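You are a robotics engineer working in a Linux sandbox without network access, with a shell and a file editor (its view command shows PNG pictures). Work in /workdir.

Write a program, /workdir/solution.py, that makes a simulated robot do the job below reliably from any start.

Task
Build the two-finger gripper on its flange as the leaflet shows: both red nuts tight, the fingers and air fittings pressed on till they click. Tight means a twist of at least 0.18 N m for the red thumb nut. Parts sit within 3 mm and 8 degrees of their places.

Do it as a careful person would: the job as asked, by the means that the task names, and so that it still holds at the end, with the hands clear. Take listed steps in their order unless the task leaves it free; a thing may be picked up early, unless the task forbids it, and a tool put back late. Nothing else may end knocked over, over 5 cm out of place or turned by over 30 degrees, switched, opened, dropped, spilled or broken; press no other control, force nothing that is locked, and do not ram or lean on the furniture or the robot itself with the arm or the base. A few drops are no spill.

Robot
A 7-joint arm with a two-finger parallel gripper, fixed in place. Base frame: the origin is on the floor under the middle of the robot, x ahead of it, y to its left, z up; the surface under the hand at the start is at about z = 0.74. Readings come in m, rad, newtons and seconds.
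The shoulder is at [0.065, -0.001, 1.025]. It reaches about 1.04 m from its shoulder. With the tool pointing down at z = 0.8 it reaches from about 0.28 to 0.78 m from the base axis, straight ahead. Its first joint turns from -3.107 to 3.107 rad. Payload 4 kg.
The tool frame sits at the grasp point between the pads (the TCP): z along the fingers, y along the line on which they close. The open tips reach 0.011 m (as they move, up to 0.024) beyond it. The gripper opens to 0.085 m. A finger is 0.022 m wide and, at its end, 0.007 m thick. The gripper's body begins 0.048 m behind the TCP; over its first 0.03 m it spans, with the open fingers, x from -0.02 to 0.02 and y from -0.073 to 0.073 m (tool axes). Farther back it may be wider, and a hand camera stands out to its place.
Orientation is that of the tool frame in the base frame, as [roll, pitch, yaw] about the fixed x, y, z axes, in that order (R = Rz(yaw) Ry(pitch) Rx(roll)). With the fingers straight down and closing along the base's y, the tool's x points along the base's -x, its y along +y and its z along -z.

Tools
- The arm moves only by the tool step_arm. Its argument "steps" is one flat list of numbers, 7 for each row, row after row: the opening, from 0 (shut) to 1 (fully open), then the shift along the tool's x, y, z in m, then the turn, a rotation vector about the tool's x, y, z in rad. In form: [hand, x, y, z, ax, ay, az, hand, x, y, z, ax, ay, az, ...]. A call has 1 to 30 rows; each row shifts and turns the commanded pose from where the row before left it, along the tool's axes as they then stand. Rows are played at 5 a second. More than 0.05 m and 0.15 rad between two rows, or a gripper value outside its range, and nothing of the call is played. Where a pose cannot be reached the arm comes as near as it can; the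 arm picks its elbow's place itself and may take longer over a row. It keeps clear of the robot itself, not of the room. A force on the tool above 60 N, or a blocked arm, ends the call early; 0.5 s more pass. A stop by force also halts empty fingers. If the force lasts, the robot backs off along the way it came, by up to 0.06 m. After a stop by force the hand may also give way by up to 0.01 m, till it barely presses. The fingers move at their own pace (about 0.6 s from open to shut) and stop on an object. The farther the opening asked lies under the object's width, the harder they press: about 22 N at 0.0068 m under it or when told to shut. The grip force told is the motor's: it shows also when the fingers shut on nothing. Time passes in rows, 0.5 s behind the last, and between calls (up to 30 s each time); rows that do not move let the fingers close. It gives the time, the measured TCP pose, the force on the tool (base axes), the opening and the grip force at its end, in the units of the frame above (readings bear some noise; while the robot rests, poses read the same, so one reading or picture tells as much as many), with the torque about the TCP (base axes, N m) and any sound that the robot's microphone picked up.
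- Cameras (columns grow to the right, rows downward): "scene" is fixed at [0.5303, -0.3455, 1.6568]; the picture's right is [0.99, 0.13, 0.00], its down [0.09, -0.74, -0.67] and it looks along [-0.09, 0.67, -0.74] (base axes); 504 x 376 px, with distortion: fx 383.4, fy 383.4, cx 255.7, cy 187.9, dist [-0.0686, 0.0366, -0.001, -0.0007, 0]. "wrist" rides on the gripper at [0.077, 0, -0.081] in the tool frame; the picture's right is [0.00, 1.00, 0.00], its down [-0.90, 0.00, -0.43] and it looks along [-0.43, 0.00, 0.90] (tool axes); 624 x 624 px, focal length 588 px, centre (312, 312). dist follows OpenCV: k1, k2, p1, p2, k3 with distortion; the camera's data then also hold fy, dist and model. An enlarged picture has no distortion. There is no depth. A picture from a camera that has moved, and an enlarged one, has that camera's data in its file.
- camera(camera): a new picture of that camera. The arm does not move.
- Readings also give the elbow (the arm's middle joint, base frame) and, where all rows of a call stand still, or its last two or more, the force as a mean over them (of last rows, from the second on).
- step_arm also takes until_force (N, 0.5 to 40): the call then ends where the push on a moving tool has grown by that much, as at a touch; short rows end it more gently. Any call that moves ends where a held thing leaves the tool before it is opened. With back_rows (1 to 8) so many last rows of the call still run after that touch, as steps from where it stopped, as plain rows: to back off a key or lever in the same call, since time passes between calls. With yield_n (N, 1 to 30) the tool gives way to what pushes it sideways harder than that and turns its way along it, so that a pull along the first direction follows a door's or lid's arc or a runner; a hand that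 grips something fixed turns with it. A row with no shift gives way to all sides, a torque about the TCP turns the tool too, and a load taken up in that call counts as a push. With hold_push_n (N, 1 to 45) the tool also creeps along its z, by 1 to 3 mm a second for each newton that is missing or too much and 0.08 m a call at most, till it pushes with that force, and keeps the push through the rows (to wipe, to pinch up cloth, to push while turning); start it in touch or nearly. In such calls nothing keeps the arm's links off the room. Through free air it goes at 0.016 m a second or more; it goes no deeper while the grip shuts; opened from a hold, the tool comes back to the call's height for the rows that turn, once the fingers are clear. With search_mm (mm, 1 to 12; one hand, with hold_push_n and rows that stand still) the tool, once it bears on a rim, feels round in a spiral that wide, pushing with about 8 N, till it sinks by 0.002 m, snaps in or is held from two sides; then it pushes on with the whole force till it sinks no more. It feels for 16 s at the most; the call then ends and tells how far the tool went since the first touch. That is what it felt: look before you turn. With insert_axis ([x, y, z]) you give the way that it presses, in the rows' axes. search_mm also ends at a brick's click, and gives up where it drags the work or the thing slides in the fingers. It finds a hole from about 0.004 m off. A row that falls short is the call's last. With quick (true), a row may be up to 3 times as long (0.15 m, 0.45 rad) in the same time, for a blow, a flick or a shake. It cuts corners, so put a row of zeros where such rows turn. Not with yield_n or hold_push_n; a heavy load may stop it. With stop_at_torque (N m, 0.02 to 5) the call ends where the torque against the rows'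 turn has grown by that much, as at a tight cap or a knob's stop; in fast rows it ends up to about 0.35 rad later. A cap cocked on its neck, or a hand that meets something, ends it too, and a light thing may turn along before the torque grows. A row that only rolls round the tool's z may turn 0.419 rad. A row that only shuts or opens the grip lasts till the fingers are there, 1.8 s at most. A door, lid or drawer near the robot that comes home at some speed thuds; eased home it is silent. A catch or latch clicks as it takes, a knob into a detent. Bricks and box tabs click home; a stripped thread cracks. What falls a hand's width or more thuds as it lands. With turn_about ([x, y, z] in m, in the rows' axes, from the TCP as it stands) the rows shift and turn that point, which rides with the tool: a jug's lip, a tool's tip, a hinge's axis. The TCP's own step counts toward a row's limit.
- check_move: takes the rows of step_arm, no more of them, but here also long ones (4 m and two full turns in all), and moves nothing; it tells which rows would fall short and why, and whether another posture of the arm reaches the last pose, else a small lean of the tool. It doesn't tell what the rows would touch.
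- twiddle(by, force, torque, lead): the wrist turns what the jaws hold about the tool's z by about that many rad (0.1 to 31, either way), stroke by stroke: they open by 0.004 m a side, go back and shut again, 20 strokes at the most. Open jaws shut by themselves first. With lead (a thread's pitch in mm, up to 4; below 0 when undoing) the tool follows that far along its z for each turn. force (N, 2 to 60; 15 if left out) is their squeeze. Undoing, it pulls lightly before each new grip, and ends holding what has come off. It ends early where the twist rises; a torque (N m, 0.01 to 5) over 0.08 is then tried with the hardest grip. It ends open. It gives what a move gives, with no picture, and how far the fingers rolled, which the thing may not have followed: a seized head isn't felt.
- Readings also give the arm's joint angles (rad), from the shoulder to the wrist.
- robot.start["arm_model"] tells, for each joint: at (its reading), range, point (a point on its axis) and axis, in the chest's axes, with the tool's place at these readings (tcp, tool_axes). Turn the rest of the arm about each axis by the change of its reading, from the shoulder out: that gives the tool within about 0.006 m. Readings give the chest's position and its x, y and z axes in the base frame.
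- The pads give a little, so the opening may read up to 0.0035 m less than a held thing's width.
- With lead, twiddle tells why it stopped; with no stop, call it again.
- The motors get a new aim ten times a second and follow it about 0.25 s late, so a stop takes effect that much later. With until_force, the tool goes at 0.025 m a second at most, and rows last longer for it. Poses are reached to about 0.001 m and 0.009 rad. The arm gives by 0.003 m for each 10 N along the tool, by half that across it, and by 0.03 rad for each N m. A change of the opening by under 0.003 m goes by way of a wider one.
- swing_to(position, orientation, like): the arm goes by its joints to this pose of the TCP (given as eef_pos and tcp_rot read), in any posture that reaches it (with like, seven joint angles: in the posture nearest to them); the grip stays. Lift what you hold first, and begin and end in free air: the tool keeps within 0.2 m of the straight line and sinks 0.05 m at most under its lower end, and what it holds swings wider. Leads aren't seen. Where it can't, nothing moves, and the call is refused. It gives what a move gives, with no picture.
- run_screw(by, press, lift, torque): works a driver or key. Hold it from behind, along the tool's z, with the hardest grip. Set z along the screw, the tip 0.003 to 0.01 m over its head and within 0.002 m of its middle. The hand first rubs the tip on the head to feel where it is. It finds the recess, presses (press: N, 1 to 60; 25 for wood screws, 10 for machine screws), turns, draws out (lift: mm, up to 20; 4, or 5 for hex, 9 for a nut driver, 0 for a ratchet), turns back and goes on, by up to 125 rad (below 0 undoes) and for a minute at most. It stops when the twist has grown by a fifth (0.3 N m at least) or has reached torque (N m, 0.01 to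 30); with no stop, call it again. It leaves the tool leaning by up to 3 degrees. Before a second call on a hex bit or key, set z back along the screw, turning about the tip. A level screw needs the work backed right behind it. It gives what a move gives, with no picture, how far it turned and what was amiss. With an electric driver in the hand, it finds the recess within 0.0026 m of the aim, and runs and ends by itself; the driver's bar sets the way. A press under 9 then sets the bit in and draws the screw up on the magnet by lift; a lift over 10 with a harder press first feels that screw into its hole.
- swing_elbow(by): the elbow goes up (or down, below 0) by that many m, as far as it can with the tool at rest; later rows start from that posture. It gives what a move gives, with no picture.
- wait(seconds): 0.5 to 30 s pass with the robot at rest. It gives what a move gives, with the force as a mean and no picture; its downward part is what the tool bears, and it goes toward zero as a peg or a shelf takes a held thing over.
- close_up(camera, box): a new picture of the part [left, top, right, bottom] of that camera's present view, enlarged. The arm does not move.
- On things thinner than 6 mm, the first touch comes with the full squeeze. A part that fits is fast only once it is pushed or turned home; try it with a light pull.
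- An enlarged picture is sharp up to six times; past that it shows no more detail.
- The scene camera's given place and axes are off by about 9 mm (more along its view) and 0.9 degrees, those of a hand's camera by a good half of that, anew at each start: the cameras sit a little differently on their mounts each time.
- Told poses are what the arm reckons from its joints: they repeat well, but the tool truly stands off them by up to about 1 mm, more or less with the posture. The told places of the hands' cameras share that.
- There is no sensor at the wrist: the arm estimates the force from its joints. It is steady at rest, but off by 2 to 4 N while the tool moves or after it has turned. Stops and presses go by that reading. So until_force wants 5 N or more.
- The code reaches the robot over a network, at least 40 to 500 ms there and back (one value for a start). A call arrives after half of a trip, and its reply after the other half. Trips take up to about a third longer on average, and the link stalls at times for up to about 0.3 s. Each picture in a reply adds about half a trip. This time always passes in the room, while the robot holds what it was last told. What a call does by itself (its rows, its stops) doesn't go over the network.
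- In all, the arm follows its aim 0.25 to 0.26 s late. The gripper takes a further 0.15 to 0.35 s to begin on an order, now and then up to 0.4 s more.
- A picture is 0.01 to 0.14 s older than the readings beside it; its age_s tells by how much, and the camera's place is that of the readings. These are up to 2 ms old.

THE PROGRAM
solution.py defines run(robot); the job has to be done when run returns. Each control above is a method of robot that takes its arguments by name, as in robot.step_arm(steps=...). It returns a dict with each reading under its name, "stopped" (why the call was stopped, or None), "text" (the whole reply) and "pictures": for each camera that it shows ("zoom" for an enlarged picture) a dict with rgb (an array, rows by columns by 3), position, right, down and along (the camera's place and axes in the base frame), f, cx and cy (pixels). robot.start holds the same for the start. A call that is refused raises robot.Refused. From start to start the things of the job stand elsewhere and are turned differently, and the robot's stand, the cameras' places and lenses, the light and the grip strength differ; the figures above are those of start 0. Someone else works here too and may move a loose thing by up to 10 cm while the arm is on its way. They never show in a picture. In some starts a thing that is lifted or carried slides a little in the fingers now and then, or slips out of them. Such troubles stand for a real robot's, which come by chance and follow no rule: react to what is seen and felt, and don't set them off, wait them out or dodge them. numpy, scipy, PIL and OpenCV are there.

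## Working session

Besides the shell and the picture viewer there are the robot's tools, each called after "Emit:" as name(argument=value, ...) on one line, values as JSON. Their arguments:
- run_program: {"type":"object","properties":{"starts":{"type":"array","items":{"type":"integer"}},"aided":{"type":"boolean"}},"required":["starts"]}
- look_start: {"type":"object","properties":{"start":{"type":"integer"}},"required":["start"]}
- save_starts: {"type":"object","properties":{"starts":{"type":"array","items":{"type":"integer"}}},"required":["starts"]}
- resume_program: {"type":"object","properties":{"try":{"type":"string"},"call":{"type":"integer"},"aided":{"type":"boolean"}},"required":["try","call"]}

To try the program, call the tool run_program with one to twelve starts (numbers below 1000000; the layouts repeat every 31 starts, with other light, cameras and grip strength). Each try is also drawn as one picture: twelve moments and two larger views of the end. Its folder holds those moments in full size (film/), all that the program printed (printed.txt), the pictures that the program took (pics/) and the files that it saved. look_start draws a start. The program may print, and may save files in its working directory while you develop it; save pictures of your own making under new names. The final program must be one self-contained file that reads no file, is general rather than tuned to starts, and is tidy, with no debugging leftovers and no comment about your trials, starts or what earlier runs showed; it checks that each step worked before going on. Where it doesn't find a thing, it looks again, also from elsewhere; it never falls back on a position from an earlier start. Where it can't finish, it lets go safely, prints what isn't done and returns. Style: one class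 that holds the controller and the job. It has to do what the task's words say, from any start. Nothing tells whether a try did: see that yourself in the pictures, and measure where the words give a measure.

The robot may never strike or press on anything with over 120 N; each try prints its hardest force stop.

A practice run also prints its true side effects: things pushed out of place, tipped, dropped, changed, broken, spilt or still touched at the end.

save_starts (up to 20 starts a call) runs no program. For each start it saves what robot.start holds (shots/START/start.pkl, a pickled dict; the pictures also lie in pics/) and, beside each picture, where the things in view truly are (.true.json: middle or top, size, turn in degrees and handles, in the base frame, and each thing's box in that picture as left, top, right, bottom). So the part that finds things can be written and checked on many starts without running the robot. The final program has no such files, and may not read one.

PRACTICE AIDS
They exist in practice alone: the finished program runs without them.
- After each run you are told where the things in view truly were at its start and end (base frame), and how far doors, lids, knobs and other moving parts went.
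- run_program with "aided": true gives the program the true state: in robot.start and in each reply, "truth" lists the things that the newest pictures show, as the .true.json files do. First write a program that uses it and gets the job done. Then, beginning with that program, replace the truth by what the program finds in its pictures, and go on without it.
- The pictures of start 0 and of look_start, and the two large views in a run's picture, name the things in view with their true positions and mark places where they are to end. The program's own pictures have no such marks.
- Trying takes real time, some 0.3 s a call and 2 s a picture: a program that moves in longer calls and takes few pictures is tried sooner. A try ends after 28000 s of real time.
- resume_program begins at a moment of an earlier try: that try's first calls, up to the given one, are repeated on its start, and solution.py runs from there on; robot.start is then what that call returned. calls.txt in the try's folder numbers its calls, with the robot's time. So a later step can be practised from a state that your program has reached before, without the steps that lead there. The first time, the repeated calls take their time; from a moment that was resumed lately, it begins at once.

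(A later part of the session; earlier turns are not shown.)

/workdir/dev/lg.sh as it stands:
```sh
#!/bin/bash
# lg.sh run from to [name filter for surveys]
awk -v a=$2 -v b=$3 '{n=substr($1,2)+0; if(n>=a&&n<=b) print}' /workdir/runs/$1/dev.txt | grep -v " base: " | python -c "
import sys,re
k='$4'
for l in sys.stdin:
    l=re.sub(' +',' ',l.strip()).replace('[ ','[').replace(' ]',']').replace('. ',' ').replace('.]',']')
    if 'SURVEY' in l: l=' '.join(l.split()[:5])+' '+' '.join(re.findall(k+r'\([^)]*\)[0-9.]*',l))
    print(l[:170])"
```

Emit:
run_program(starts=[31,35,36,38,44,46,63,64,68,72,96,105])

```text
start 31: the program ran to its end; ended at 978 s after 444 calls; force stops 0; side effects: none; picture: runs/031_start31/film.png
truly, at the start (base frame, m): gripper housing middle [0.35, 0.61, 0.749], turned -160.0 degrees; brass pinion middle [0.401, 0.318, 0.746], turned -93.0 degrees; gripper cover middle [0.857, 0.272, 0.744], turned -10.0 degrees; toothed rack middle [0.572, 0.198, 0.755], turned -81.0 degrees; dowel pin middle [0.526, 0.474, 0.75], turned 74.0 degrees; finger tip middle [0.338, 0.337, 0.749], turned -126.0 degrees; toothed rack middle [0.359, 0.443, 0.755], turned -89.0 degrees; finger tip middle [0.581, 0.119, 0.749], turned -127.0 degrees; jaw sensor middle [0.517, 0.581, 0.757], turned -27.0 degrees; snap-on finger middle [0.379, 0.261, 0.764], turned -121.0 degrees; red thumb nut middle [0.425, 0.228, 0.747], turned 40.0 degrees; air fitting middle [0.132, 0.515, 0.754], turned -109.0 degrees; snap-on finger middle [0.593, 0.43, 0.764], turned 171.0 degrees; red thumb nut middle [0.627, 0.242, 0.747], turned -171.0 degrees; air fitting middle [0.454, 0.274, 0.754], turned 84.0 degrees; parts block middle [0.256, 0.447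, 0.747], turned -45.0 degrees
truly, at the end (base frame, m): gripper housing middle [0.497, 0.356, 0.765], turned -45.0 degrees; gripper cover middle [0.507, 0.365, 0.778], turned 135.0 degrees; toothed rack middle [0.491, 0.358, 0.777], turned 135.0 degrees; dowel pin middle [0.537, 0.336, 0.772], turned 62.0 degrees; finger tip middle [0.525, 0.348, 0.83], turned -135.0 degrees; toothed rack middle [0.522, 0.374, 0.777], turned -44.0 degrees; dowel pin middle [0.477, 0.395, 0.772], turned -46.0 degrees; finger tip middle [0.489, 0.384, 0.83], turned -135.0 degrees; jaw sensor middle [0.477, 0.335, 0.779], turned -31.0 degrees; snap-on finger middle [0.532, 0.354, 0.807], turned -45.0 degrees; red thumb nut middle [0.555, 0.317, 0.789], turned 10.0 degrees; air fitting middle [0.501, 0.311, 0.78], turned 163.0 degrees; snap-on finger middle [0.482, 0.377, 0.807], turned 135.0 degrees; red thumb nut middle [0.459, 0.414, 0.789], turned -168.0 degrees; air fitting middle [0.452, 0.359, 0.781], turned 135.0 degrees; parts block middle [0.256, 0.447, 0.747], turned -45.0 degrees
miss rack 10.9; Step 9, nut: the fingers did not close on it
END t 978.3 calls 444 built 16

start 35: the program ran to its end; ended at 1372 s after 521 calls; force stops 0; side effects: none; picture: runs/031_start35/film.png
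truly, at the start (base frame, m): gripper housing middle [0.647, 0.273, 0.749], turned 5.0 degrees; brass pinion middle [0.487, -0.253, 0.746], turned -117.0 degrees; gripper cover middle [0.609, -0.196, 0.744], turned -170.0 degrees; toothed rack middle [0.497, -0.085, 0.755], turned -151.0 degrees; dowel pin middle [0.452, 0.222, 0.75], turned -179.0 degrees; finger tip middle [0.656, -0.372, 0.749], turned -14.0 degrees; toothed rack middle [0.584, 0.401, 0.755], turned -123.0 degrees; dowel pin middle [0.523, 0.15, 0.75], turned 134.0 degrees; finger tip middle [0.663, -0.3, 0.749], turned -120.0 degrees; jaw sensor middle [0.437, -0.074, 0.757], turned 12.0 degrees; snap-on finger middle [0.578, -0.099, 0.764], turned 22.0 degrees; red thumb nut middle [0.495, -0.022, 0.747], turned 108.0 degrees; air fitting middle [0.475, 0.117, 0.754], turned 41.0 degrees; snap-on finger middle [0.675, -0.088, 0.764], turned 85.0 degrees; red thumb nut middle [0.493, 0.065, 0.747], turned 167.0 degrees; air fitting middle [0.773, 0.355, 0.754], turned -93.0 degrees
truly, at the end (base frame, m): gripper housing middle [0.604, 0.051, 0.765], turned -90.0 degrees; gripper cover middle [0.617, 0.051, 0.778], turned -90.0 degrees; toothed rack middle [0.601, 0.056, 0.777], turned 90.0 degrees; dowel pin middle [0.617, 0.093, 0.772], turned -178.0 degrees; finger tip middle [0.617, 0.076, 0.83], turned -90.0 degrees; toothed rack middle [0.634, 0.045, 0.777], turned -90.0 degrees; dowel pin middle [0.617, 0.009, 0.772], turned 123.0 degrees; finger tip middle [0.618, 0.025, 0.83], turned -90.0 degrees; jaw sensor middle [0.574, 0.05, 0.779], turned 39.0 degrees; snap-on finger middle [0.627, 0.025, 0.807], turned -90.0 degrees; red thumb nut middle [0.617, -0.018, 0.789], turned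 70.0 degrees; air fitting middle [0.574, 0.016, 0.781], turned 30.0 degrees; snap-on finger middle [0.608, 0.076, 0.807], turned 90.0 degrees; red thumb nut middle [0.617, 0.118, 0.789], turned 149.0 degrees; air fitting middle [0.574, 0.084, 0.781], turned -90.0 degrees; parts block middle [0.497, 0.285, 0.747], turned -90.0 degrees
Step 2, pinion: stopped in row 9: the held thing left the tool; the commanded pose is now the measured one
miss rack 10.9; Step 12, tip: the fingers did not close on it
END t 1372.0 calls 521 built 16

start 36: the program ran to its end; ended at 1056 s after 502 calls; force stops 0; side effects: none; picture: runs/031_start36/film.png
truly, at the start (base frame, m): gripper housing middle [0.357, 0.636, 0.749], turned 59.0 degrees; brass pinion middle [0.289, 0.257, 0.746], turned 19.0 degrees; gripper cover middle [0.701, 0.218, 0.744], turned 39.0 degrees; toothed rack middle [0.275, 0.479, 0.755], turned 106.0 degrees; dowel pin middle [0.265, 0.57, 0.75], turned 112.0 degrees; finger tip middle [0.349, 0.296, 0.749], turned 30.0 degrees; toothed rack middle [0.456, 0.549, 0.755], turned 12.0 degrees; dowel pin middle [0.187, 0.552, 0.75], turned 134.0 degrees; finger tip middle [0.611, 0.383, 0.749], turned -124.0 degrees; jaw sensor middle [0.47, 0.176, 0.757], turned -144.0 degrees; snap-on finger middle [0.536, 0.382, 0.764], turned -23.0 degrees; red thumb nut middle [0.645, 0.012, 0.747], turned 118.0 degrees; air fitting middle [0.413, 0.139, 0.754], turned 1.0 degrees; snap-on finger middle [0.392, 0.215, 0.764], turned 85.0 degrees; red thumb nut middle [0.598, 0.143, 0.747], turned -102.0 degrees; air fitting middle [0.529, 0.494, 0.754], turned 133.0 degrees
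truly, at the end (base frame, m): gripper housing middle [0.463, 0.321, 0.765], turned -45.0 degrees; gripper cover middle [0.472, 0.33, 0.778], turned -45.0 degrees; toothed rack middle [0.458, 0.322, 0.777], turned 135.0 degrees; dowel pin middle [0.502, 0.301, 0.772], turned 68.0 degrees; finger tip middle [0.49, 0.313, 0.83], turned 46.0 degrees; toothed rack middle [0.488, 0.339, 0.777], turned -45.0 degrees; dowel pin middle [0.442, 0.36, 0.772], turned 121.0 degrees; finger tip middle [0.455, 0.348, 0.83], turned -135.0 degrees; jaw sensor middle [0.442, 0.3, 0.779], turned -116.0 degrees; snap-on finger middle [0.497, 0.32, 0.807], turned -45.0 degrees; red thumb nut middle [0.52, 0.282, 0.789], turned 108.0 degrees; air fitting middle [0.418, 0.324, 0.781], turned 15.0 degrees; snap-on finger middle [0.449, 0.341, 0.807], turned 135.0 degrees; red thumb nut middle [0.424, 0.378, 0.789], turned -87.0 degrees; air fitting middle [0.466, 0.276, 0.781], turned 75.0 degrees; parts block middle [0.221, 0.412, 0.747], turned -45.0 degrees
Step 3, rack: it is not where it was seen
Step 4, rack: it is not where it was seen
miss rack 11.1; miss rack 11.1; miss rack 10.2; miss rack 12.4; miss tip 10.5; END t 1056.4 calls 502 built 16

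start 38: the program ran to its end; ended at 1243 s after 553 calls; force stops 0; side effects: none; picture: runs/031_start38/film.png
truly, at the start (base frame, m): gripper housing middle [0.272, 0.599, 0.749], turned -29.0 degrees; brass pinion middle [0.491, 0.52, 0.746], turned 50.0 degrees; gripper cover middle [0.655, 0.245, 0.744], turned -54.0 degrees; toothed rack middle [0.273, 0.359, 0.755], turned -72.0 degrees; dowel pin middle [0.262, 0.307, 0.75], turned -131.0 degrees; finger tip middle [0.42, 0.184, 0.749], turned 4.0 degrees; toothed rack middle [0.156, 0.566, 0.755], turned 140.0 degrees; dowel pin middle [0.009, 0.532, 0.75], turned 14.0 degrees; finger tip middle [0.508, 0.144, 0.749], turned 115.0 degrees; jaw sensor middle [0.221, 0.334, 0.757], turned 146.0 degrees; snap-on finger middle [0.567, 0.343, 0.764], turned 159.0 degrees; red thumb nut middle [0.552, 0.178, 0.747], turned 114.0 degrees; air fitting middle [0.345, 0.675, 0.754], turned -77.0 degrees; snap-on finger middle [0.482, 0.223, 0.764], turned -49.0 degrees; red thumb nut middle [0.358, 0.264, 0.747], turned -153.0 degrees; air fitting middle [0.443, 0.487, 0.754], turned 55.0 degrees
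truly, at the end (base frame, m): gripper housing middle [0.392, 0.392, 0.765], turned -45.0 degrees; gripper cover middle [0.401, 0.401, 0.778], turned -45.0 degrees; toothed rack middle [0.417, 0.409, 0.777], turned -45.0 degrees; dowel pin middle [0.371, 0.431, 0.772], turned -157.0 degrees; finger tip middle [0.383, 0.42, 0.83], turned 45.0 degrees; toothed rack middle [0.385, 0.394, 0.777], turned 135.0 degrees; dowel pin middle [0.431, 0.372, 0.772], turned -32.0 degrees; finger tip middle [0.42, 0.384, 0.83], turned 134.0 degrees; jaw sensor middle [0.371, 0.371, 0.779], turned 129.0 degrees; snap-on finger middle [0.376, 0.414, 0.807], turned 135.0 degrees; red thumb nut middle [0.353, 0.449, 0.789], turned 119.0 degrees; air fitting middle [0.347, 0.395, 0.781], turned -105.0 degrees; snap-on finger middle [0.426, 0.39, 0.807], turned -45.0 degrees; red thumb nut middle [0.449, 0.353, 0.789], turned -176.0 degrees; air fitting middle [0.395, 0.347, 0.781], turned 75.0 degrees; parts block middle [0.15, 0.482, 0.747], turned -45.0 degrees
miss rack 11.5; miss rack 10.9; Step 13, tip: it is not where it was seen
Step 15, fitting: it does not go in
END t 1243.2 calls 553 built 16

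start 44: the program ran to its end; ended at 1108 s after 434 calls; force stops 0; side effects: none; picture: runs/031_start44/film.png
truly, at the start (base frame, m): gripper housing middle [0.448, 0.485, 0.749], turned 45.0 degrees; brass pinion middle [0.584, 0.436, 0.746], turned -16.0 degrees; gripper cover middle [0.781, 0.24, 0.744], turned -52.0 degrees; toothed rack middle [0.507, 0.149, 0.755], turned -72.0 degrees; dowel pin middle [0.555, 0.565, 0.75], turned 14.0 degrees; finger tip middle [0.623, 0.154, 0.749], turned -82.0 degrees; toothed rack middle [0.386, 0.295, 0.755], turned -145.0 degrees; dowel pin middle [0.494, 0.233, 0.75], turned 151.0 degrees; finger tip middle [0.825, 0.347, 0.749], turned 34.0 degrees; jaw sensor middle [0.355, 0.497, 0.757], turned -165.0 degrees; snap-on finger middle [0.562, 0.169, 0.764], turned 54.0 degrees; red thumb nut middle [0.665, 0.403, 0.747], turned 22.0 degrees; air fitting middle [0.391, 0.557, 0.754], turned 43.0 degrees; snap-on finger middle [0.643, 0.228, 0.764], turned 75.0 degrees; red thumb nut middle [0.712, 0.095, 0.747], turned -45.0 degrees; air fitting middle [0.412, 0.225, 0.754], turned -80.0 degrees
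truly, at the end (base frame, m): gripper housing middle [0.533, 0.321, 0.765], turned -45.0 degrees; gripper cover middle [0.543, 0.33, 0.778], turned 135.0 degrees; toothed rack middle [0.527, 0.323, 0.777], turned 135.0 degrees; dowel pin middle [0.513, 0.36, 0.772], turned -7.0 degrees; finger tip middle [0.562, 0.311, 0.83], turned -46.0 degrees; toothed rack middle [0.56, 0.337, 0.777], turned -45.0 degrees; dowel pin middle [0.573, 0.3, 0.772], turned 153.0 degrees; finger tip middle [0.524, 0.349, 0.83], turned -45.0 degrees; jaw sensor middle [0.512, 0.3, 0.779], turned 177.0 degrees; snap-on finger middle [0.569, 0.318, 0.807], turned -45.0 degrees; red thumb nut middle [0.494, 0.378, 0.789], turned 9.0 degrees; air fitting middle [0.488, 0.324, 0.781], turned 15.0 degrees; snap-on finger middle [0.518, 0.342, 0.807], turned 135.0 degrees; red thumb nut middle [0.59, 0.282, 0.789], turned -54.0 degrees; air fitting middle [0.536, 0.276, 0.781], turned -46.0 degrees; parts block middle [0.291, 0.412, 0.747], turned -45.0 degrees
miss tip 11.2; END t 1108.0 calls 434 built 16

start 46: the program ran to its end; ended at 1039 s after 447 calls; force stops 0; side effects: none; picture: runs/031_start46/film.png
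truly, at the start (base frame, m): gripper housing middle [0.414, 0.57, 0.749], turned 47.0 degrees; brass pinion middle [0.512, 0.165, 0.746], turned 87.0 degrees; gripper cover middle [0.847, 0.263, 0.744], turned 123.0 degrees; toothed rack middle [0.428, 0.47, 0.755], turned 28.0 degrees; finger tip middle [0.41, 0.255, 0.749], turned -33.0 degrees; toothed rack middle [0.559, 0.499, 0.755], turned -7.0 degrees; dowel pin middle [0.387, 0.42, 0.75], turned -76.0 degrees; finger tip middle [0.713, 0.342, 0.749], turned 149.0 degrees; jaw sensor middle [0.186, 0.439, 0.757], turned 62.0 degrees; snap-on finger middle [0.658, 0.354, 0.764], turned 123.0 degrees; red thumb nut middle [0.722, 0.053, 0.747], turned 76.0 degrees; air fitting middle [0.288, 0.495, 0.754], turned 38.0 degrees; snap-on finger middle [0.422, 0.178, 0.764], turned -131.0 degrees; red thumb nut middle [0.594, 0.236, 0.747], turned 70.0 degrees; air fitting middle [0.279, 0.347, 0.754], turned 166.0 degrees; parts block middle [0.256, 0.447, 0.747], turned -45.0 degrees
truly, at the end (base frame, m): gripper housing middle [0.497, 0.356, 0.765], turned -45.0 degrees; gripper cover middle [0.506, 0.366, 0.778], turned 135.0 degrees; toothed rack middle [0.523, 0.373, 0.777], turned -44.0 degrees; dowel pin middle [0.536, 0.336, 0.772], turned -69.0 degrees; finger tip middle [0.526, 0.347, 0.83], turned -44.0 degrees; toothed rack middle [0.492, 0.357, 0.777], turned 135.0 degrees; dowel pin middle [0.477, 0.395, 0.772], turned -126.0 degrees; finger tip middle [0.489, 0.383, 0.83], turned 135.0 degrees; jaw sensor middle [0.476, 0.335, 0.779], turned 34.0 degrees; snap-on finger middle [0.483, 0.377, 0.807], turned 135.0 degrees; red thumb nut middle [0.459, 0.414, 0.789], turned 91.0 degrees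; air fitting middle [0.5, 0.311, 0.78], turned 15.0 degrees; snap-on finger middle [0.532, 0.354, 0.807], turned -45.0 degrees; red thumb nut middle [0.555, 0.317, 0.789], turned 45.0 degrees; air fitting middle [0.452, 0.359, 0.781], turned 135.0 degrees; parts block middle [0.256, 0.447, 0.747], turned -45.0 degrees
END t 1039.0 calls 447 built 16

start 63: the program ran to its end; ended at 1012 s after 438 calls; force stops 0; side effects: none; picture: runs/031_start63/film.png
truly, at the start (base frame, m): gripper housing middle [0.165, 0.577, 0.749], turned -64.0 degrees; brass pinion middle [0.648, 0.087, 0.746], turned -7.0 degrees; gripper cover middle [0.612, 0.291, 0.744], turned -59.0 degrees; toothed rack middle [0.321, 0.231, 0.755], turned -58.0 degrees; dowel pin middle [0.253, 0.473, 0.75], turned -91.0 degrees; finger tip middle [0.593, 0.099, 0.749], turned 35.0 degrees; toothed rack middle [0.336, 0.56, 0.755], turned 169.0 degrees; dowel pin middle [0.03, 0.435, 0.75], turned -21.0 degrees; finger tip middle [0.451, 0.064, 0.749], turned 164.0 degrees; jaw sensor middle [0.296, 0.495, 0.757], turned 140.0 degrees; snap-on finger middle [0.366, 0.129, 0.764], turned 144.0 degrees; red thumb nut middle [0.439, 0.182, 0.747], turned 74.0 degrees; air fitting middle [0.227, 0.308, 0.754], turned -102.0 degrees; snap-on finger middle [0.496, 0.13, 0.764], turned 69.0 degrees; red thumb nut middle [0.512, 0.427, 0.747], turned -96.0 degrees; air fitting middle [0.095, 0.404, 0.754], turned 153.0 degrees
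truly, at the end (base frame, m): gripper housing middle [0.356, 0.357, 0.765], turned -45.0 degrees; gripper cover middle [0.366, 0.366, 0.778], turned -45.0 degrees; toothed rack middle [0.35, 0.359, 0.777], turned 135.0 degrees; dowel pin middle [0.396, 0.336, 0.772], turned -104.0 degrees; finger tip middle [0.348, 0.385, 0.83], turned 45.0 degrees; toothed rack middle [0.382, 0.374, 0.777], turned -45.0 degrees; dowel pin middle [0.336, 0.396, 0.772], turned -39.0 degrees; finger tip middle [0.385, 0.348, 0.83], turned -135.0 degrees; jaw sensor middle [0.335, 0.336, 0.779], turned 124.0 degrees; snap-on finger middle [0.341, 0.378, 0.807], turned 135.0 degrees; red thumb nut middle [0.414, 0.317, 0.789], turned 46.0 degrees; air fitting middle [0.359, 0.312, 0.781], turned -105.0 degrees; snap-on finger middle [0.391, 0.354, 0.807], turned -44.0 degrees; red thumb nut middle [0.317, 0.414, 0.789], turned -74.0 degrees; air fitting middle [0.311, 0.36, 0.781], turned 135.0 degrees; parts block middle [0.115, 0.447, 0.747], turned -45.0 degrees
miss rack 11.0; Step 7, cover: the fingers did not close on it
END t 1012.3 calls 438 built 16

start 64: the program ran to its end; ended at 1056 s after 398 calls; force stops 0; side effects: none; picture: runs/031_start64/film.png
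truly, at the start (base frame, m): gripper housing middle [0.323, 0.538, 0.749], turned -142.0 degrees; brass pinion middle [0.344, 0.223, 0.746], turned -8.0 degrees; gripper cover middle [0.593, 0.218, 0.744], turned -157.0 degrees; toothed rack middle [0.252, 0.219, 0.755], turned -170.0 degrees; dowel pin middle [0.212, 0.453, 0.75], turned 158.0 degrees; finger tip middle [0.362, 0.165, 0.749], turned -76.0 degrees; toothed rack middle [0.495, 0.398, 0.755], turned 60.0 degrees; dowel pin middle [0.306, 0.245, 0.75], turned 21.0 degrees; finger tip middle [0.551, 0.339, 0.749], turned -112.0 degrees; jaw sensor middle [0.112, 0.523, 0.757], turned -138.0 degrees; snap-on finger middle [0.26, 0.296, 0.764], turned 21.0 degrees; red thumb nut middle [0.432, 0.173, 0.747], turned -163.0 degrees; air fitting middle [0.179, 0.439, 0.754], turned 14.0 degrees; snap-on finger middle [0.61, 0.104, 0.764], turned 177.0 degrees; red thumb nut middle [0.493, 0.149, 0.747], turned 1.0 degrees; air fitting middle [0.438, 0.445, 0.754], turned 11.0 degrees
truly, at the end (base frame, m): gripper housing middle [0.392, 0.321, 0.765], turned -45.0 degrees; gripper cover middle [0.401, 0.33, 0.778], turned 135.0 degrees; toothed rack middle [0.386, 0.323, 0.777], turned 135.0 degrees; finger tip middle [0.42, 0.313, 0.83], turned -45.0 degrees; toothed rack middle [0.417, 0.339, 0.777], turned -45.0 degrees; dowel pin middle [0.372, 0.36, 0.772], turned 14.0 degrees; finger tip middle [0.384, 0.349, 0.83], turned -135.0 degrees; jaw sensor middle [0.371, 0.3, 0.779], turned -175.0 degrees; snap-on finger middle [0.426, 0.32, 0.807], turned -45.0 degrees; red thumb nut middle [0.449, 0.282, 0.789], turned 173.0 degrees; air fitting middle [0.347, 0.324, 0.781], turned 15.0 degrees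; snap-on finger middle [0.377, 0.342, 0.807], turned 135.0 degrees; red thumb nut middle [0.353, 0.378, 0.789], turned 7.0 degrees; air fitting middle [0.395, 0.276, 0.781], turned 15.0 degrees; parts block middle [0.15, 0.412, 0.747], turned -45.0 degrees; gripper leaflet middle [0.636, 0.533, 0.873], turned -46.0 degrees
miss rack 11.5; END t 1055.4 calls 398 built 16

start 68: the program ran to its end; ended at 1239 s after 526 calls; force stops 0; side effects: none; picture: runs/031_start68/film.png
truly, at the start (base frame, m): gripper housing middle [0.257, 0.582, 0.749], turned -156.0 degrees; brass pinion middle [0.362, 0.184, 0.746], turned 121.0 degrees; gripper cover middle [0.603, 0.178, 0.744], turned 117.0 degrees; toothed rack middle [0.18, 0.644, 0.755], turned 36.0 degrees; dowel pin middle [0.356, 0.546, 0.75], turned -82.0 degrees; finger tip middle [0.473, 0.352, 0.749], turned 176.0 degrees; toothed rack middle [0.073, 0.39, 0.755], turned -11.0 degrees; dowel pin middle [0.083, 0.587, 0.75], turned -107.0 degrees; finger tip middle [0.534, 0.298, 0.749], turned 140.0 degrees; jaw sensor middle [0.43, 0.224, 0.757], turned -9.0 degrees; snap-on finger middle [0.316, 0.263, 0.764], turned 56.0 degrees; red thumb nut middle [0.492, 0.258, 0.747], turned -5.0 degrees; air fitting middle [0.006, 0.474, 0.754], turned 113.0 degrees; snap-on finger middle [0.446, 0.168, 0.764], turned 140.0 degrees; red thumb nut middle [0.217, 0.298, 0.747], turned -16.0 degrees; air fitting middle [0.224, 0.416, 0.754], turned 123.0 degrees
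truly, at the end (base frame, m): gripper housing middle [0.356, 0.356, 0.765], turned -45.0 degrees; gripper cover middle [0.366, 0.365, 0.778], turned 135.0 degrees; toothed rack middle [0.383, 0.372, 0.777], turned -45.0 degrees; finger tip middle [0.347, 0.384, 0.83], turned 135.0 degrees; toothed rack middle [0.35, 0.358, 0.777], turned 135.0 degrees; dowel pin middle [0.336, 0.395, 0.772], turned -132.0 degrees; finger tip middle [0.385, 0.346, 0.83], turned 135.0 degrees; jaw sensor middle [0.335, 0.335, 0.779], turned 1.0 degrees; snap-on finger middle [0.392, 0.353, 0.807], turned -45.0 degrees; red thumb nut middle [0.317, 0.414, 0.789], turned 4.0 degrees; air fitting middle [0.359, 0.311, 0.781], turned 74.0 degrees; snap-on finger middle [0.341, 0.377, 0.807], turned 135.0 degrees; red thumb nut middle [0.414, 0.317, 0.789], turned -58.0 degrees; air fitting middle [0.311, 0.359, 0.781], turned 75.0 degrees; parts block middle [0.115, 0.447, 0.747], turned -45.0 degrees; gripper leaflet middle [0.511, 0.628, 0.873], turned -47.0 degrees
miss rack 11.3; Step 7, cover: stopped in row 14: the held thing left the tool; the commanded pose is now the measured one
Step 9, nut: it was not found
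END t 1238.9 calls 526 built 16

start 72: the program ran to its end; ended at 1055 s after 397 calls; force stops 0; side effects: none; picture: runs/031_start72/film.png
truly, at the start (base frame, m): gripper housing middle [0.409, 0.516, 0.749], turned -159.0 degrees; brass pinion middle [0.714, 0.278, 0.746], turned 104.0 degrees; gripper cover middle [0.677, -0.04, 0.744], turned 127.0 degrees; toothed rack middle [0.569, 0.403, 0.755], turned 119.0 degrees; finger tip middle [0.491, 0.122, 0.749], turned -53.0 degrees; toothed rack middle [0.512, 0.398, 0.755], turned 119.0 degrees; dowel pin middle [0.463, 0.141, 0.75], turned -110.0 degrees; finger tip middle [0.715, 0.13, 0.749], turned -134.0 degrees; jaw sensor middle [0.639, 0.243, 0.757], turned -124.0 degrees; snap-on finger middle [0.599, 0.061, 0.764], turned 58.0 degrees; red thumb nut middle [0.596, 0.136, 0.747], turned 177.0 degrees; air fitting middle [0.379, 0.264, 0.754], turned 21.0 degrees; snap-on finger middle [0.673, 0.345, 0.764], turned 126.0 degrees; red thumb nut middle [0.424, 0.223, 0.747], turned 35.0 degrees; air fitting middle [0.39, 0.182, 0.754], turned 72.0 degrees; parts block middle [0.256, 0.376, 0.747], turned -45.0 degrees
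truly, at the end (base frame, m): gripper housing middle [0.497, 0.286, 0.765], turned -45.0 degrees; gripper cover middle [0.507, 0.295, 0.778], turned 135.0 degrees; toothed rack middle [0.491, 0.287, 0.777], turned 135.0 degrees; dowel pin middle [0.537, 0.266, 0.772], turned 130.0 degrees; finger tip middle [0.527, 0.276, 0.83], turned -45.0 degrees; toothed rack middle [0.524, 0.303, 0.777], turned -45.0 degrees; dowel pin middle [0.477, 0.325, 0.772], turned -74.0 degrees; finger tip middle [0.489, 0.313, 0.83], turned -134.0 degrees; jaw sensor middle [0.476, 0.265, 0.779], turned -96.0 degrees; snap-on finger middle [0.533, 0.283, 0.807], turned -45.0 degrees; red thumb nut middle [0.459, 0.343, 0.789], turned 161.0 degrees; air fitting middle [0.5, 0.241, 0.781], turned 15.0 degrees; snap-on finger middle [0.482, 0.306, 0.807], turned 135.0 degrees; red thumb nut middle [0.555, 0.247, 0.789], turned -3.0 degrees; air fitting middle [0.452, 0.289, 0.781], turned 75.0 degrees; parts block middle [0.256, 0.376, 0.747], turned -45.0 degrees
miss rack 6.6; END t 1055.1 calls 397 built 16

start 96: the program ran to its end; ended at 1142 s after 411 calls; force stops 0; side effects: none; picture: runs/031_start96/film.png
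truly, at the start (base frame, m): gripper housing middle [0.385, 0.607, 0.749], turned -164.0 degrees; brass pinion middle [0.368, 0.447, 0.746], turned 50.0 degrees; gripper cover middle [0.643, 0.026, 0.744], turned -60.0 degrees; toothed rack middle [0.531, 0.554, 0.755], turned -116.0 degrees; dowel pin middle [0.421, 0.316, 0.75], turned 160.0 degrees; finger tip middle [0.673, 0.425, 0.749], turned 17.0 degrees; toothed rack middle [0.313, 0.494, 0.755], turned -76.0 degrees; dowel pin middle [0.355, 0.331, 0.75], turned -76.0 degrees; finger tip middle [0.75, 0.193, 0.749], turned -148.0 degrees; jaw sensor middle [0.453, 0.171, 0.757], turned -42.0 degrees; snap-on finger middle [0.551, 0.489, 0.764], turned 43.0 degrees; red thumb nut middle [0.504, 0.227, 0.747], turned -73.0 degrees; air fitting middle [0.364, 0.256, 0.754], turned 128.0 degrees; snap-on finger middle [0.749, 0.049, 0.764], turned -143.0 degrees; red thumb nut middle [0.685, 0.362, 0.747], turned -97.0 degrees; air fitting middle [0.241, 0.548, 0.754], turned 82.0 degrees
truly, at the end (base frame, m): gripper housing middle [0.498, 0.357, 0.765], turned -45.0 degrees; gripper cover middle [0.507, 0.366, 0.778], turned -45.0 degrees; toothed rack middle [0.524, 0.374, 0.777], turned -45.0 degrees; dowel pin middle [0.477, 0.396, 0.772], turned -176.0 degrees; finger tip middle [0.489, 0.385, 0.83], turned 45.0 degrees; toothed rack middle [0.491, 0.359, 0.777], turned 135.0 degrees; dowel pin middle [0.537, 0.336, 0.772], turned -96.0 degrees; finger tip middle [0.526, 0.348, 0.83], turned -135.0 degrees; jaw sensor middle [0.477, 0.336, 0.779], turned -18.0 degrees; snap-on finger middle [0.483, 0.378, 0.807], turned 135.0 degrees; red thumb nut middle [0.555, 0.317, 0.789], turned -106.0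 degrees; air fitting middle [0.453, 0.36, 0.781], turned 135.0 degrees; snap-on finger middle [0.533, 0.354, 0.807], turned -45.0 degrees; red thumb nut middle [0.459, 0.414, 0.789], turned -92.0 degrees; air fitting middle [0.501, 0.312, 0.781], turned 75.0 degrees; parts block middle [0.256, 0.447, 0.747], turned -45.0 degrees
END t 1141.4 calls 411 built 16

start 105: the program ran to its end; ended at 938 s after 421 calls; force stops 0; side effects: none; picture: runs/031_start105/film.png
truly, at the start (base frame, m): gripper housing middle [0.211, 0.664, 0.749], turned -135.0 degrees; brass pinion middle [0.408, 0.251, 0.746], turned -96.0 degrees; gripper cover middle [0.497, 0.115, 0.744], turned -18.0 degrees; toothed rack middle [0.214, 0.544, 0.755], turned -152.0 degrees; dowel pin middle [0.105, 0.571, 0.75], turned -63.0 degrees; finger tip middle [0.231, 0.263, 0.749], turned -28.0 degrees; toothed rack middle [0.318, 0.583, 0.755], turned 30.0 degrees; dowel pin middle [0.24, 0.377, 0.75], turned -20.0 degrees; finger tip middle [0.609, 0.303, 0.749], turned 50.0 degrees; jaw sensor middle [0.401, 0.458, 0.757], turned -122.0 degrees; snap-on finger middle [0.559, 0.289, 0.764], turned -138.0 degrees; red thumb nut middle [0.171, 0.487, 0.747], turned -105.0 degrees; air fitting middle [0.318, 0.248, 0.754], turned -12.0 degrees; snap-on finger middle [0.464, 0.434, 0.764], turned 153.0 degrees; red thumb nut middle [0.494, 0.385, 0.747], turned -13.0 degrees; air fitting middle [0.052, 0.404, 0.754], turned -25.0 degrees
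truly, at the end (base frame, m): gripper housing middle [0.321, 0.392, 0.765], turned -45.0 degrees; gripper cover middle [0.331, 0.401, 0.778], turned 135.0 degrees; toothed rack middle [0.347, 0.409, 0.777], turned -45.0 degrees; dowel pin middle [0.36, 0.371, 0.772], turned -113.0 degrees; finger tip middle [0.349, 0.383, 0.83], turned -44.0 degrees; toothed rack middle [0.315, 0.393, 0.777], turned 134.0 degrees; dowel pin middle [0.301, 0.431, 0.772], turned -16.0 degrees; finger tip middle [0.314, 0.419, 0.83], turned 135.0 degrees; jaw sensor middle [0.3, 0.371, 0.779], turned -126.0 degrees; snap-on finger middle [0.355, 0.39, 0.807], turned -45.0 degrees; red thumb nut middle [0.378, 0.353, 0.789], turned -165.0 degrees; air fitting middle [0.276, 0.395, 0.781], turned -165.0 degrees; snap-on finger middle [0.307, 0.413, 0.807], turned 135.0 degrees; red thumb nut middle [0.282, 0.449, 0.789], turned -35.0 degrees; air fitting middle [0.324, 0.347, 0.781], turned -45.0 degrees; parts block middle [0.079, 0.482, 0.747], turned -45.0 degrees
miss rack 11.4; miss finger 8.2; END t 938.3 calls 421 built 16
```

```bash
cd /workdir/runs; ls 031_start38 | grep -vE "^(o|p)[0-9]+|state" ; echo; /workdir/dev/lg.sh 031_start38 455 553 fitting
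```

```text
calls.txt
dev.txt
film
film.png
log.pkl
pics
printed.txt
solution.py
table.pkl

#455 INSERT fitting aside push 12 height 1.19 clicked False shift [-0.9 0.3] off [-0.37 -0.7] F [-1.8, -1.3, 4.1]
#456 INSERT fitting aside push 18 height 1.50 clicked False shift [-0.9 0.3] off [-0.44 -1.57] F [-0.8, -0.6, 2.0]
#457 INSERT fitting aside [-0.9 0.3] height 1.49 clicked False shift [-0.9 0.3] off [-0.47 -1.5] F [0.0, 0.6, 0.3]
#458 RECOVER
#463 held fitting: score 0.92 n 600 d [0.02 0.01 -0.04] [-0.3 -0.4 -0.2]
#498 SURVEY 1 cpu 6 fitting(486,488)0.85
#498 PLAN fitting t 1174.1 at [486 488 740] up 1.00 cost 0.1/4.9 gap 25.5 pt (0, 0, 15.5) lean 0/1 roll 16/-3
#501 guess fitting[0.9, 0.9, 0.19, 0.17]: score 0.90 n 108 d [-0.46 -1 0] [0 -0 58.9]
#502 loose fitting[(0.96,610),(0.95,606)]: score 0.96 n 610 d [-0.43 -0.87 0.07] [0 -0 -0.6]
#505 picked gap 16.1 force 32.8
#510 held fitting: score 0.91 n 562 d [-0.2 -0.03 -0.57] [0 0.2 0.1]
#512 INSERT fitting aside spiral height 5.97 clicked False shift [0 0] off [-0.03 -0.11] F [-0.5, 0.1, -0.7]
#513 t 1201.9 heard snap stop stopped in row 2: it sank and bears again, or is held from two sides; the commanded pose is now the measured one gap 16.1 at [347 394 800] F
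#513 INSERT fitting aside [0 0] height -1.03 clicked True shift [0 0] off [0.01 -0.37] F [-0.4, -0.7, 1.6]
#518 built fitting: score 0.96 n 546 d [0.23 -0.06 -0.34] [-0.8 0.1 -0.2]
#518 PLAN sensor t 1206.8 at [221 334 740] up 1.00 cost 0.0/0.4 gap 23.2 pt (0, 0, 28.5) lean 0/1 roll 5/0
#521 guess sensor[0.93, 0.93, 0.08]: score 0.93 n 174 d [0.02 -0.48 0] [0 -0 0.9]
#522 loose sensor[(0.9,720),(0.89,720)]: score 0.90 n 720 d [-0.06 -0.6 0.06] [0 -0 0.9]
#525 picked gap 13.2 force 32.5
#530 held sensor: score 0.90 n 666 d [0.5 -0.01 -0.46] [-0.1 0.7 -0]
#532 INSERT sensor aside [0 0] height -0.78 clicked False shift [0 0] off [0.08 -0.07] F [-0.5, -1.6, 5.8]
#537 built sensor: score 0.95 n 560 d [-0.11 0.05 -0.47] [-0.4 0.1 -0]
#541 built cover: score 0.97 n 857 d [-0.12 0.02 -0.63] [-0.9 0.2 0]
#542 built nut: score 0.82 n 233 d [-0.75 -0.66 0.84] [-0.1 0.9 0]
#543 built nut: score 0.82 n 434 d [-0.1 -0.26 0.58] [-0.2 -0.2 -0]
#544 built finger: score 0.93 n 642 d [-0.12 -0.87 -0.1] [0.8 0.5 -0]
#545 built finger: score 0.95 n 678 d [-0.38 -0.59 1.6] [0.6 0.1 -0.2]
#546 built tip: score 1.00 n 438 d [-0.25 -0.89 0.78] [0.2 0.2 -0.1]
#547 built tip: score 1.00 n 438 d [-0.18 -0.72 0.9] [0.3 0.3 0]
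#548 built fitting: score 0.94 n 646 d [-0.08 0.31 1.11] [0.9 -0 0]
#549 built fitting: score 0.98 n 472 d [-0.19 0.18 2.48] [0.5 -0.1 0.2]
#550 built sensor: score 0.95 n 444 d [-0.14 0.22 0.69] [0 0.4 -0]
#550 RECOVER
```

```bash
cd /workdir/runs; for r in 031_start68:nut 031_start36:rack 031_start35:tip 031_start31:nut 031_start63:cover; do echo "=== $r"; d=${r%:*}; k=${r#*:}; grep -nE "RECOVER" $d/dev.txt | head -5; for n in $(grep RECOVER $d/dev.txt | sed 's/#//; s/ .*//' | head -2); do /workdir/dev/lg.sh $d $((n-9)) $((n+50)) $k | grep -vE "held|built|guess" | cut -c1-150| head -14; echo ---; done; done
```

```text
=== 031_start68:nut
72:#185 RECOVER
104:#297 RECOVER
218:#523 RECOVER
#176 PLAN cover t 289.1 at [602 178 740] up 1.00 cost 0.3/3.6 gap 68 pt (0, 0, 6.2) lean 0/0 roll -79/90
#179 loose cover[(0.97,577),(0.97,577)]: score 0.97 n 577 d [0.39 0.22 0.08] [0 0 -0.1]
#182 picked gap 57.9 force 24.7
#185 RECOVER
#217 FIND PROPPED faint [[522 248 744]]
#226 propped cover: score 0.46 n 150 d [55.65 2.11 9.69] [66.7 46.9 -49.7]
#226 propped cover: score 0.42 n 214 d [40.14 -58.55 55.77] [11.6 -134.8 -117.2]
#226 propped cover: score 0.00 n 395 d [-76.45 12.39 48.53] [-82.8 19.9 67.6]
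#226 propped cover: score 0.01 n 438 d [63.03 -35.6 69.23] [33.9 75.3 -19.4]
#235 propped cover: score 0.86 n 574 d [-0.45 0.96 4.64] [17.1 0.8 5.3]
---
#291 t 712.7 heard None stop the twist at the wrist rose to the torque asked for gap 38.4 at [414 317 809] F [-0.6, 1.7, -0.3]
#297 RECOVER
#330 SURVEY 1 cpu 7 nut(488,278)0.95
#330 PLAN nut t 764.8 at [488 278 740] up 1.00 cost 0.0/0.1 gap 35.6 pt (0, 0, 11) lean 0/0 roll -4/7
#334 loose nut[(0.79,492),(0.79,492),(0.49,428)]: score 0.79 n 492 d [0.19 -0.07 -0.01] [-0 -0 -5.7]
#337 picked gap 25.9 force 25.4
#344 INSERT nut aside [0 0] height 6.58 clicked False shift [0 0] off [-0.4 0.53] F [0.7, 1.1, -0.1]
---
=== 031_start36:rack
24:#86 RECOVER
41:#144 RECOVER
220:#499 RECOVER
#78 INSERT pinion aside [0 0] height 6.04 clicked False shift [0 0] off [0.13 0.06] F [-0.1, 0.5, -0.3]
#83 PLAN rack t 130.0 at [273 478 740] up 1.00 cost 0.2/7.6 gap 18 pt (20, 0, 18) lean 0/0 roll 44/-78
#86 RECOVER
#118 SURVEY 1 cpu 14 rack(456,551)0.88 rack(273,478)0.88
#118 PLAN rack t 173.6 at [456 551 740] up 1.00 cost 0.6/8.1 gap 18 pt (20, 0, 18) lean 0/0 roll 142/102
#122 loose rack[(0.81,1010),(0.81,1010)]: score 0.81 n 1010 d [-0.53 0.03 -0.01] [-0 0 0.6]
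#125 picked gap 8.0 force 42.5
#133 INSERT rack aside [0 0] height -0.10 clicked False shift [0.08 -0.35] off [0.15 0.62] F [-0.8, -1.0, 4.1]
---
#138 PLAN rack t 216.8 at [273 478 740] up 1.00 cost 8.2/16.1 gap 18 pt (20, 0, 18) lean 0/0 roll 44/98
#142 loose rack[(0.57,948),(0.51,927)]: score 0.57 n 948 d [1.29 -6.21 0] [0 -0 0.7]
#142 PLAN rack t 221.2 at [274 472 740] up 1.00 cost 8.2/16.1 gap 18 pt (20, 0, 18) lean 0/0 roll 45/98
#144 RECOVER
#176 SURVEY 1 cpu 13 rack(273,478)0.89
#176 PLAN rack t 262.4 at [273 478 740] up 1.00 cost 16.2/24.1 gap 18 pt (20, 0, 18) lean 0/0 roll 44/98
#180 loose rack[(0.58,1142),(0.54,1123),(0.35,787)]: score 0.58 n 1142 d [1.93 -5.9 0] [0 -0 0.4]
#180 PLAN rack t 280.4 at [275 472 740] up 1.00 cost 16.2/24.1 gap 18 pt (20, 0, 18) lean 0/0 roll 45/98
#183 loose rack[(0.64,1144),(0.52,1008)]: score 0.64 n 1144 d [-0.13 -0.06 -0] [0 -0 -0.2]
#186 picked gap 8.0 force 42.9
#194 INSERT rack aside [0 0] height 11.10 clicked False shift [0.09 0.35] off [-0.33 -0.07] F [0.1, -0.4, -1.1]
---
=== 031_start35:tip
18:#72 RECOVER
143:#359 RECOVER
220:#518 RECOVER
#66 loose pinion[(0.83,1154),(0.83,1154)]: score 0.83 n 1154 d [-0.21 0.17 0.01] [0 -0 0.2]
#69 picked gap 26.2 force 21.5
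#72 RECOVER
#104 SURVEY 1 cpu 11 tip(654,-373)1.0 tip(662,-300)1.0
#104 PLAN pinion t 203.5 at [572 -126 753] up 0.00 cost 15.4/27.8 gap 36.5 pt (0, 0, 10.5) lean 30/60 roll -33/-96 PARK
#108 loose pinion[(0.8,1020),(0.8,1020)]: score 0.80 n 1020 d [0.43 1.08 0.01] [-0 0 -1.3]
#111 picked gap 26.2 force 21.4
#121 PLAN pinion t 252.1 at [616 222 740] up 1.00 cost 0.0/13.8 gap 36.5 pt (0, 0, 10.5) lean 0/0 roll -5/-19
---
#352 PLAN tip t 1052.9 at [662 -300 740] up 1.00 cost 0.0/0.1 gap 30 pt (0, 0, 11) lean 0/0 roll -6/-2
#356 loose tip[(1.0,392),(1.0,392),(0.58,394)]: score 1.00 n 392 d [0.23 0.38 0.15] [-0 0 -0.1]
#359 RECOVER
#391 SURVEY 1 cpu 6 tip(654,-373)1.0 tip(608,-329)0.99
#391 PLAN tip t 1123.0 at [608 -329 740] up 1.00 cost 0.0/0.1 gap 30 pt (0, 0, 11) lean 0/0 roll 5/-2
#395 loose tip[(1.0,392),(1.0,392),(0.59,394)]: score 1.00 n 392 d [-0.23 -0.44 0.1] [0 0 -0.1]
#398 picked gap 20.1 force 20.6
#406 INSERT tip aside push 12 height 9.64 clicked False shift [-0.02 0.6] off [-0.23 -0.42] F [-3.1, -0.1, 0.3]
#407 INSERT tip aside [0 0] height -0.16 clicked False shift [-0.02 0.6] off [-0.11 0.17] F [0.8, 1.0, 0.7]
---
=== 031_start31:nut
86:#219 RECOVER
201:#441 RECOVER
#212 PLAN nut t 497.9 at [627 243 740] up 1.00 cost 0.0/0.1 gap 35.6 pt (0, 0, 11) lean 0/0 roll 7/3
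#216 loose nut[(0.79,492),(0.79,500),(0.52,444)]: score 0.79 n 500 d [-0.02 -0.24 -0] [0 -0 -2.8]
#219 RECOVER
#251 SURVEY 1 cpu 7 nut(691,257)0.94
#251 PLAN nut t 546.5 at [691 257 740] up 1.00 cost 0.0/0.1 gap 35.6 pt (0, 0, 11) lean 0/0 roll -4/3
#255 loose nut[(0.79,492),(0.79,500),(0.5,444)]: score 0.79 n 492 d [0.23 -0.17 -0.01] [0 -0 0.6]
#258 picked gap 25.6 force 32.1
#265 INSERT nut aside [0 0] height 6.26 clicked False shift [0 0] off [-0.39 0.62] F [-1.1, -0.6, 1.2]
---
#441 RECOVER
---
=== 031_start63:cover
67:#177 RECOVER
195:#435 RECOVER
#171 PLAN cover t 271.7 at [612 291 740] up 1.00 cost 0.4/3.8 gap 68 pt (0, 0, 6.2) lean 0/0 roll -84/-90
#174 loose cover[(0.95,578),(0.95,578)]: score 0.95 n 578 d [0.6 0.37 0.12] [0 0 0]
#177 RECOVER
#209 SURVEY 1 cpu 9 cover(580,341)0.99
#209 PLAN cover t 330.2 at [580 341 740] up 1.00 cost 0.4/3.8 gap 68 pt (0, 0, 6.2) lean 0/0 roll 88/90
#212 loose cover[(0.95,570),(0.95,570)]: score 0.95 n 570 d [0.43 -0.83 0.1] [-0 -0 0]
#215 picked gap 58.0 force 21.0
#221 INSERT cover aside [0 0] height 0.30 clicked False shift [0 0] off [-0.16 -0.27] F [-0.5, -0.3, 1.6]
#225 PLAN nut t 368.4 at [439 182 740] up 1.00 cost 0.0/0.1 gap 35.6 pt (0, 0, 11) lean 0/0 roll 2/-7
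---
#435 RECOVER
---
```

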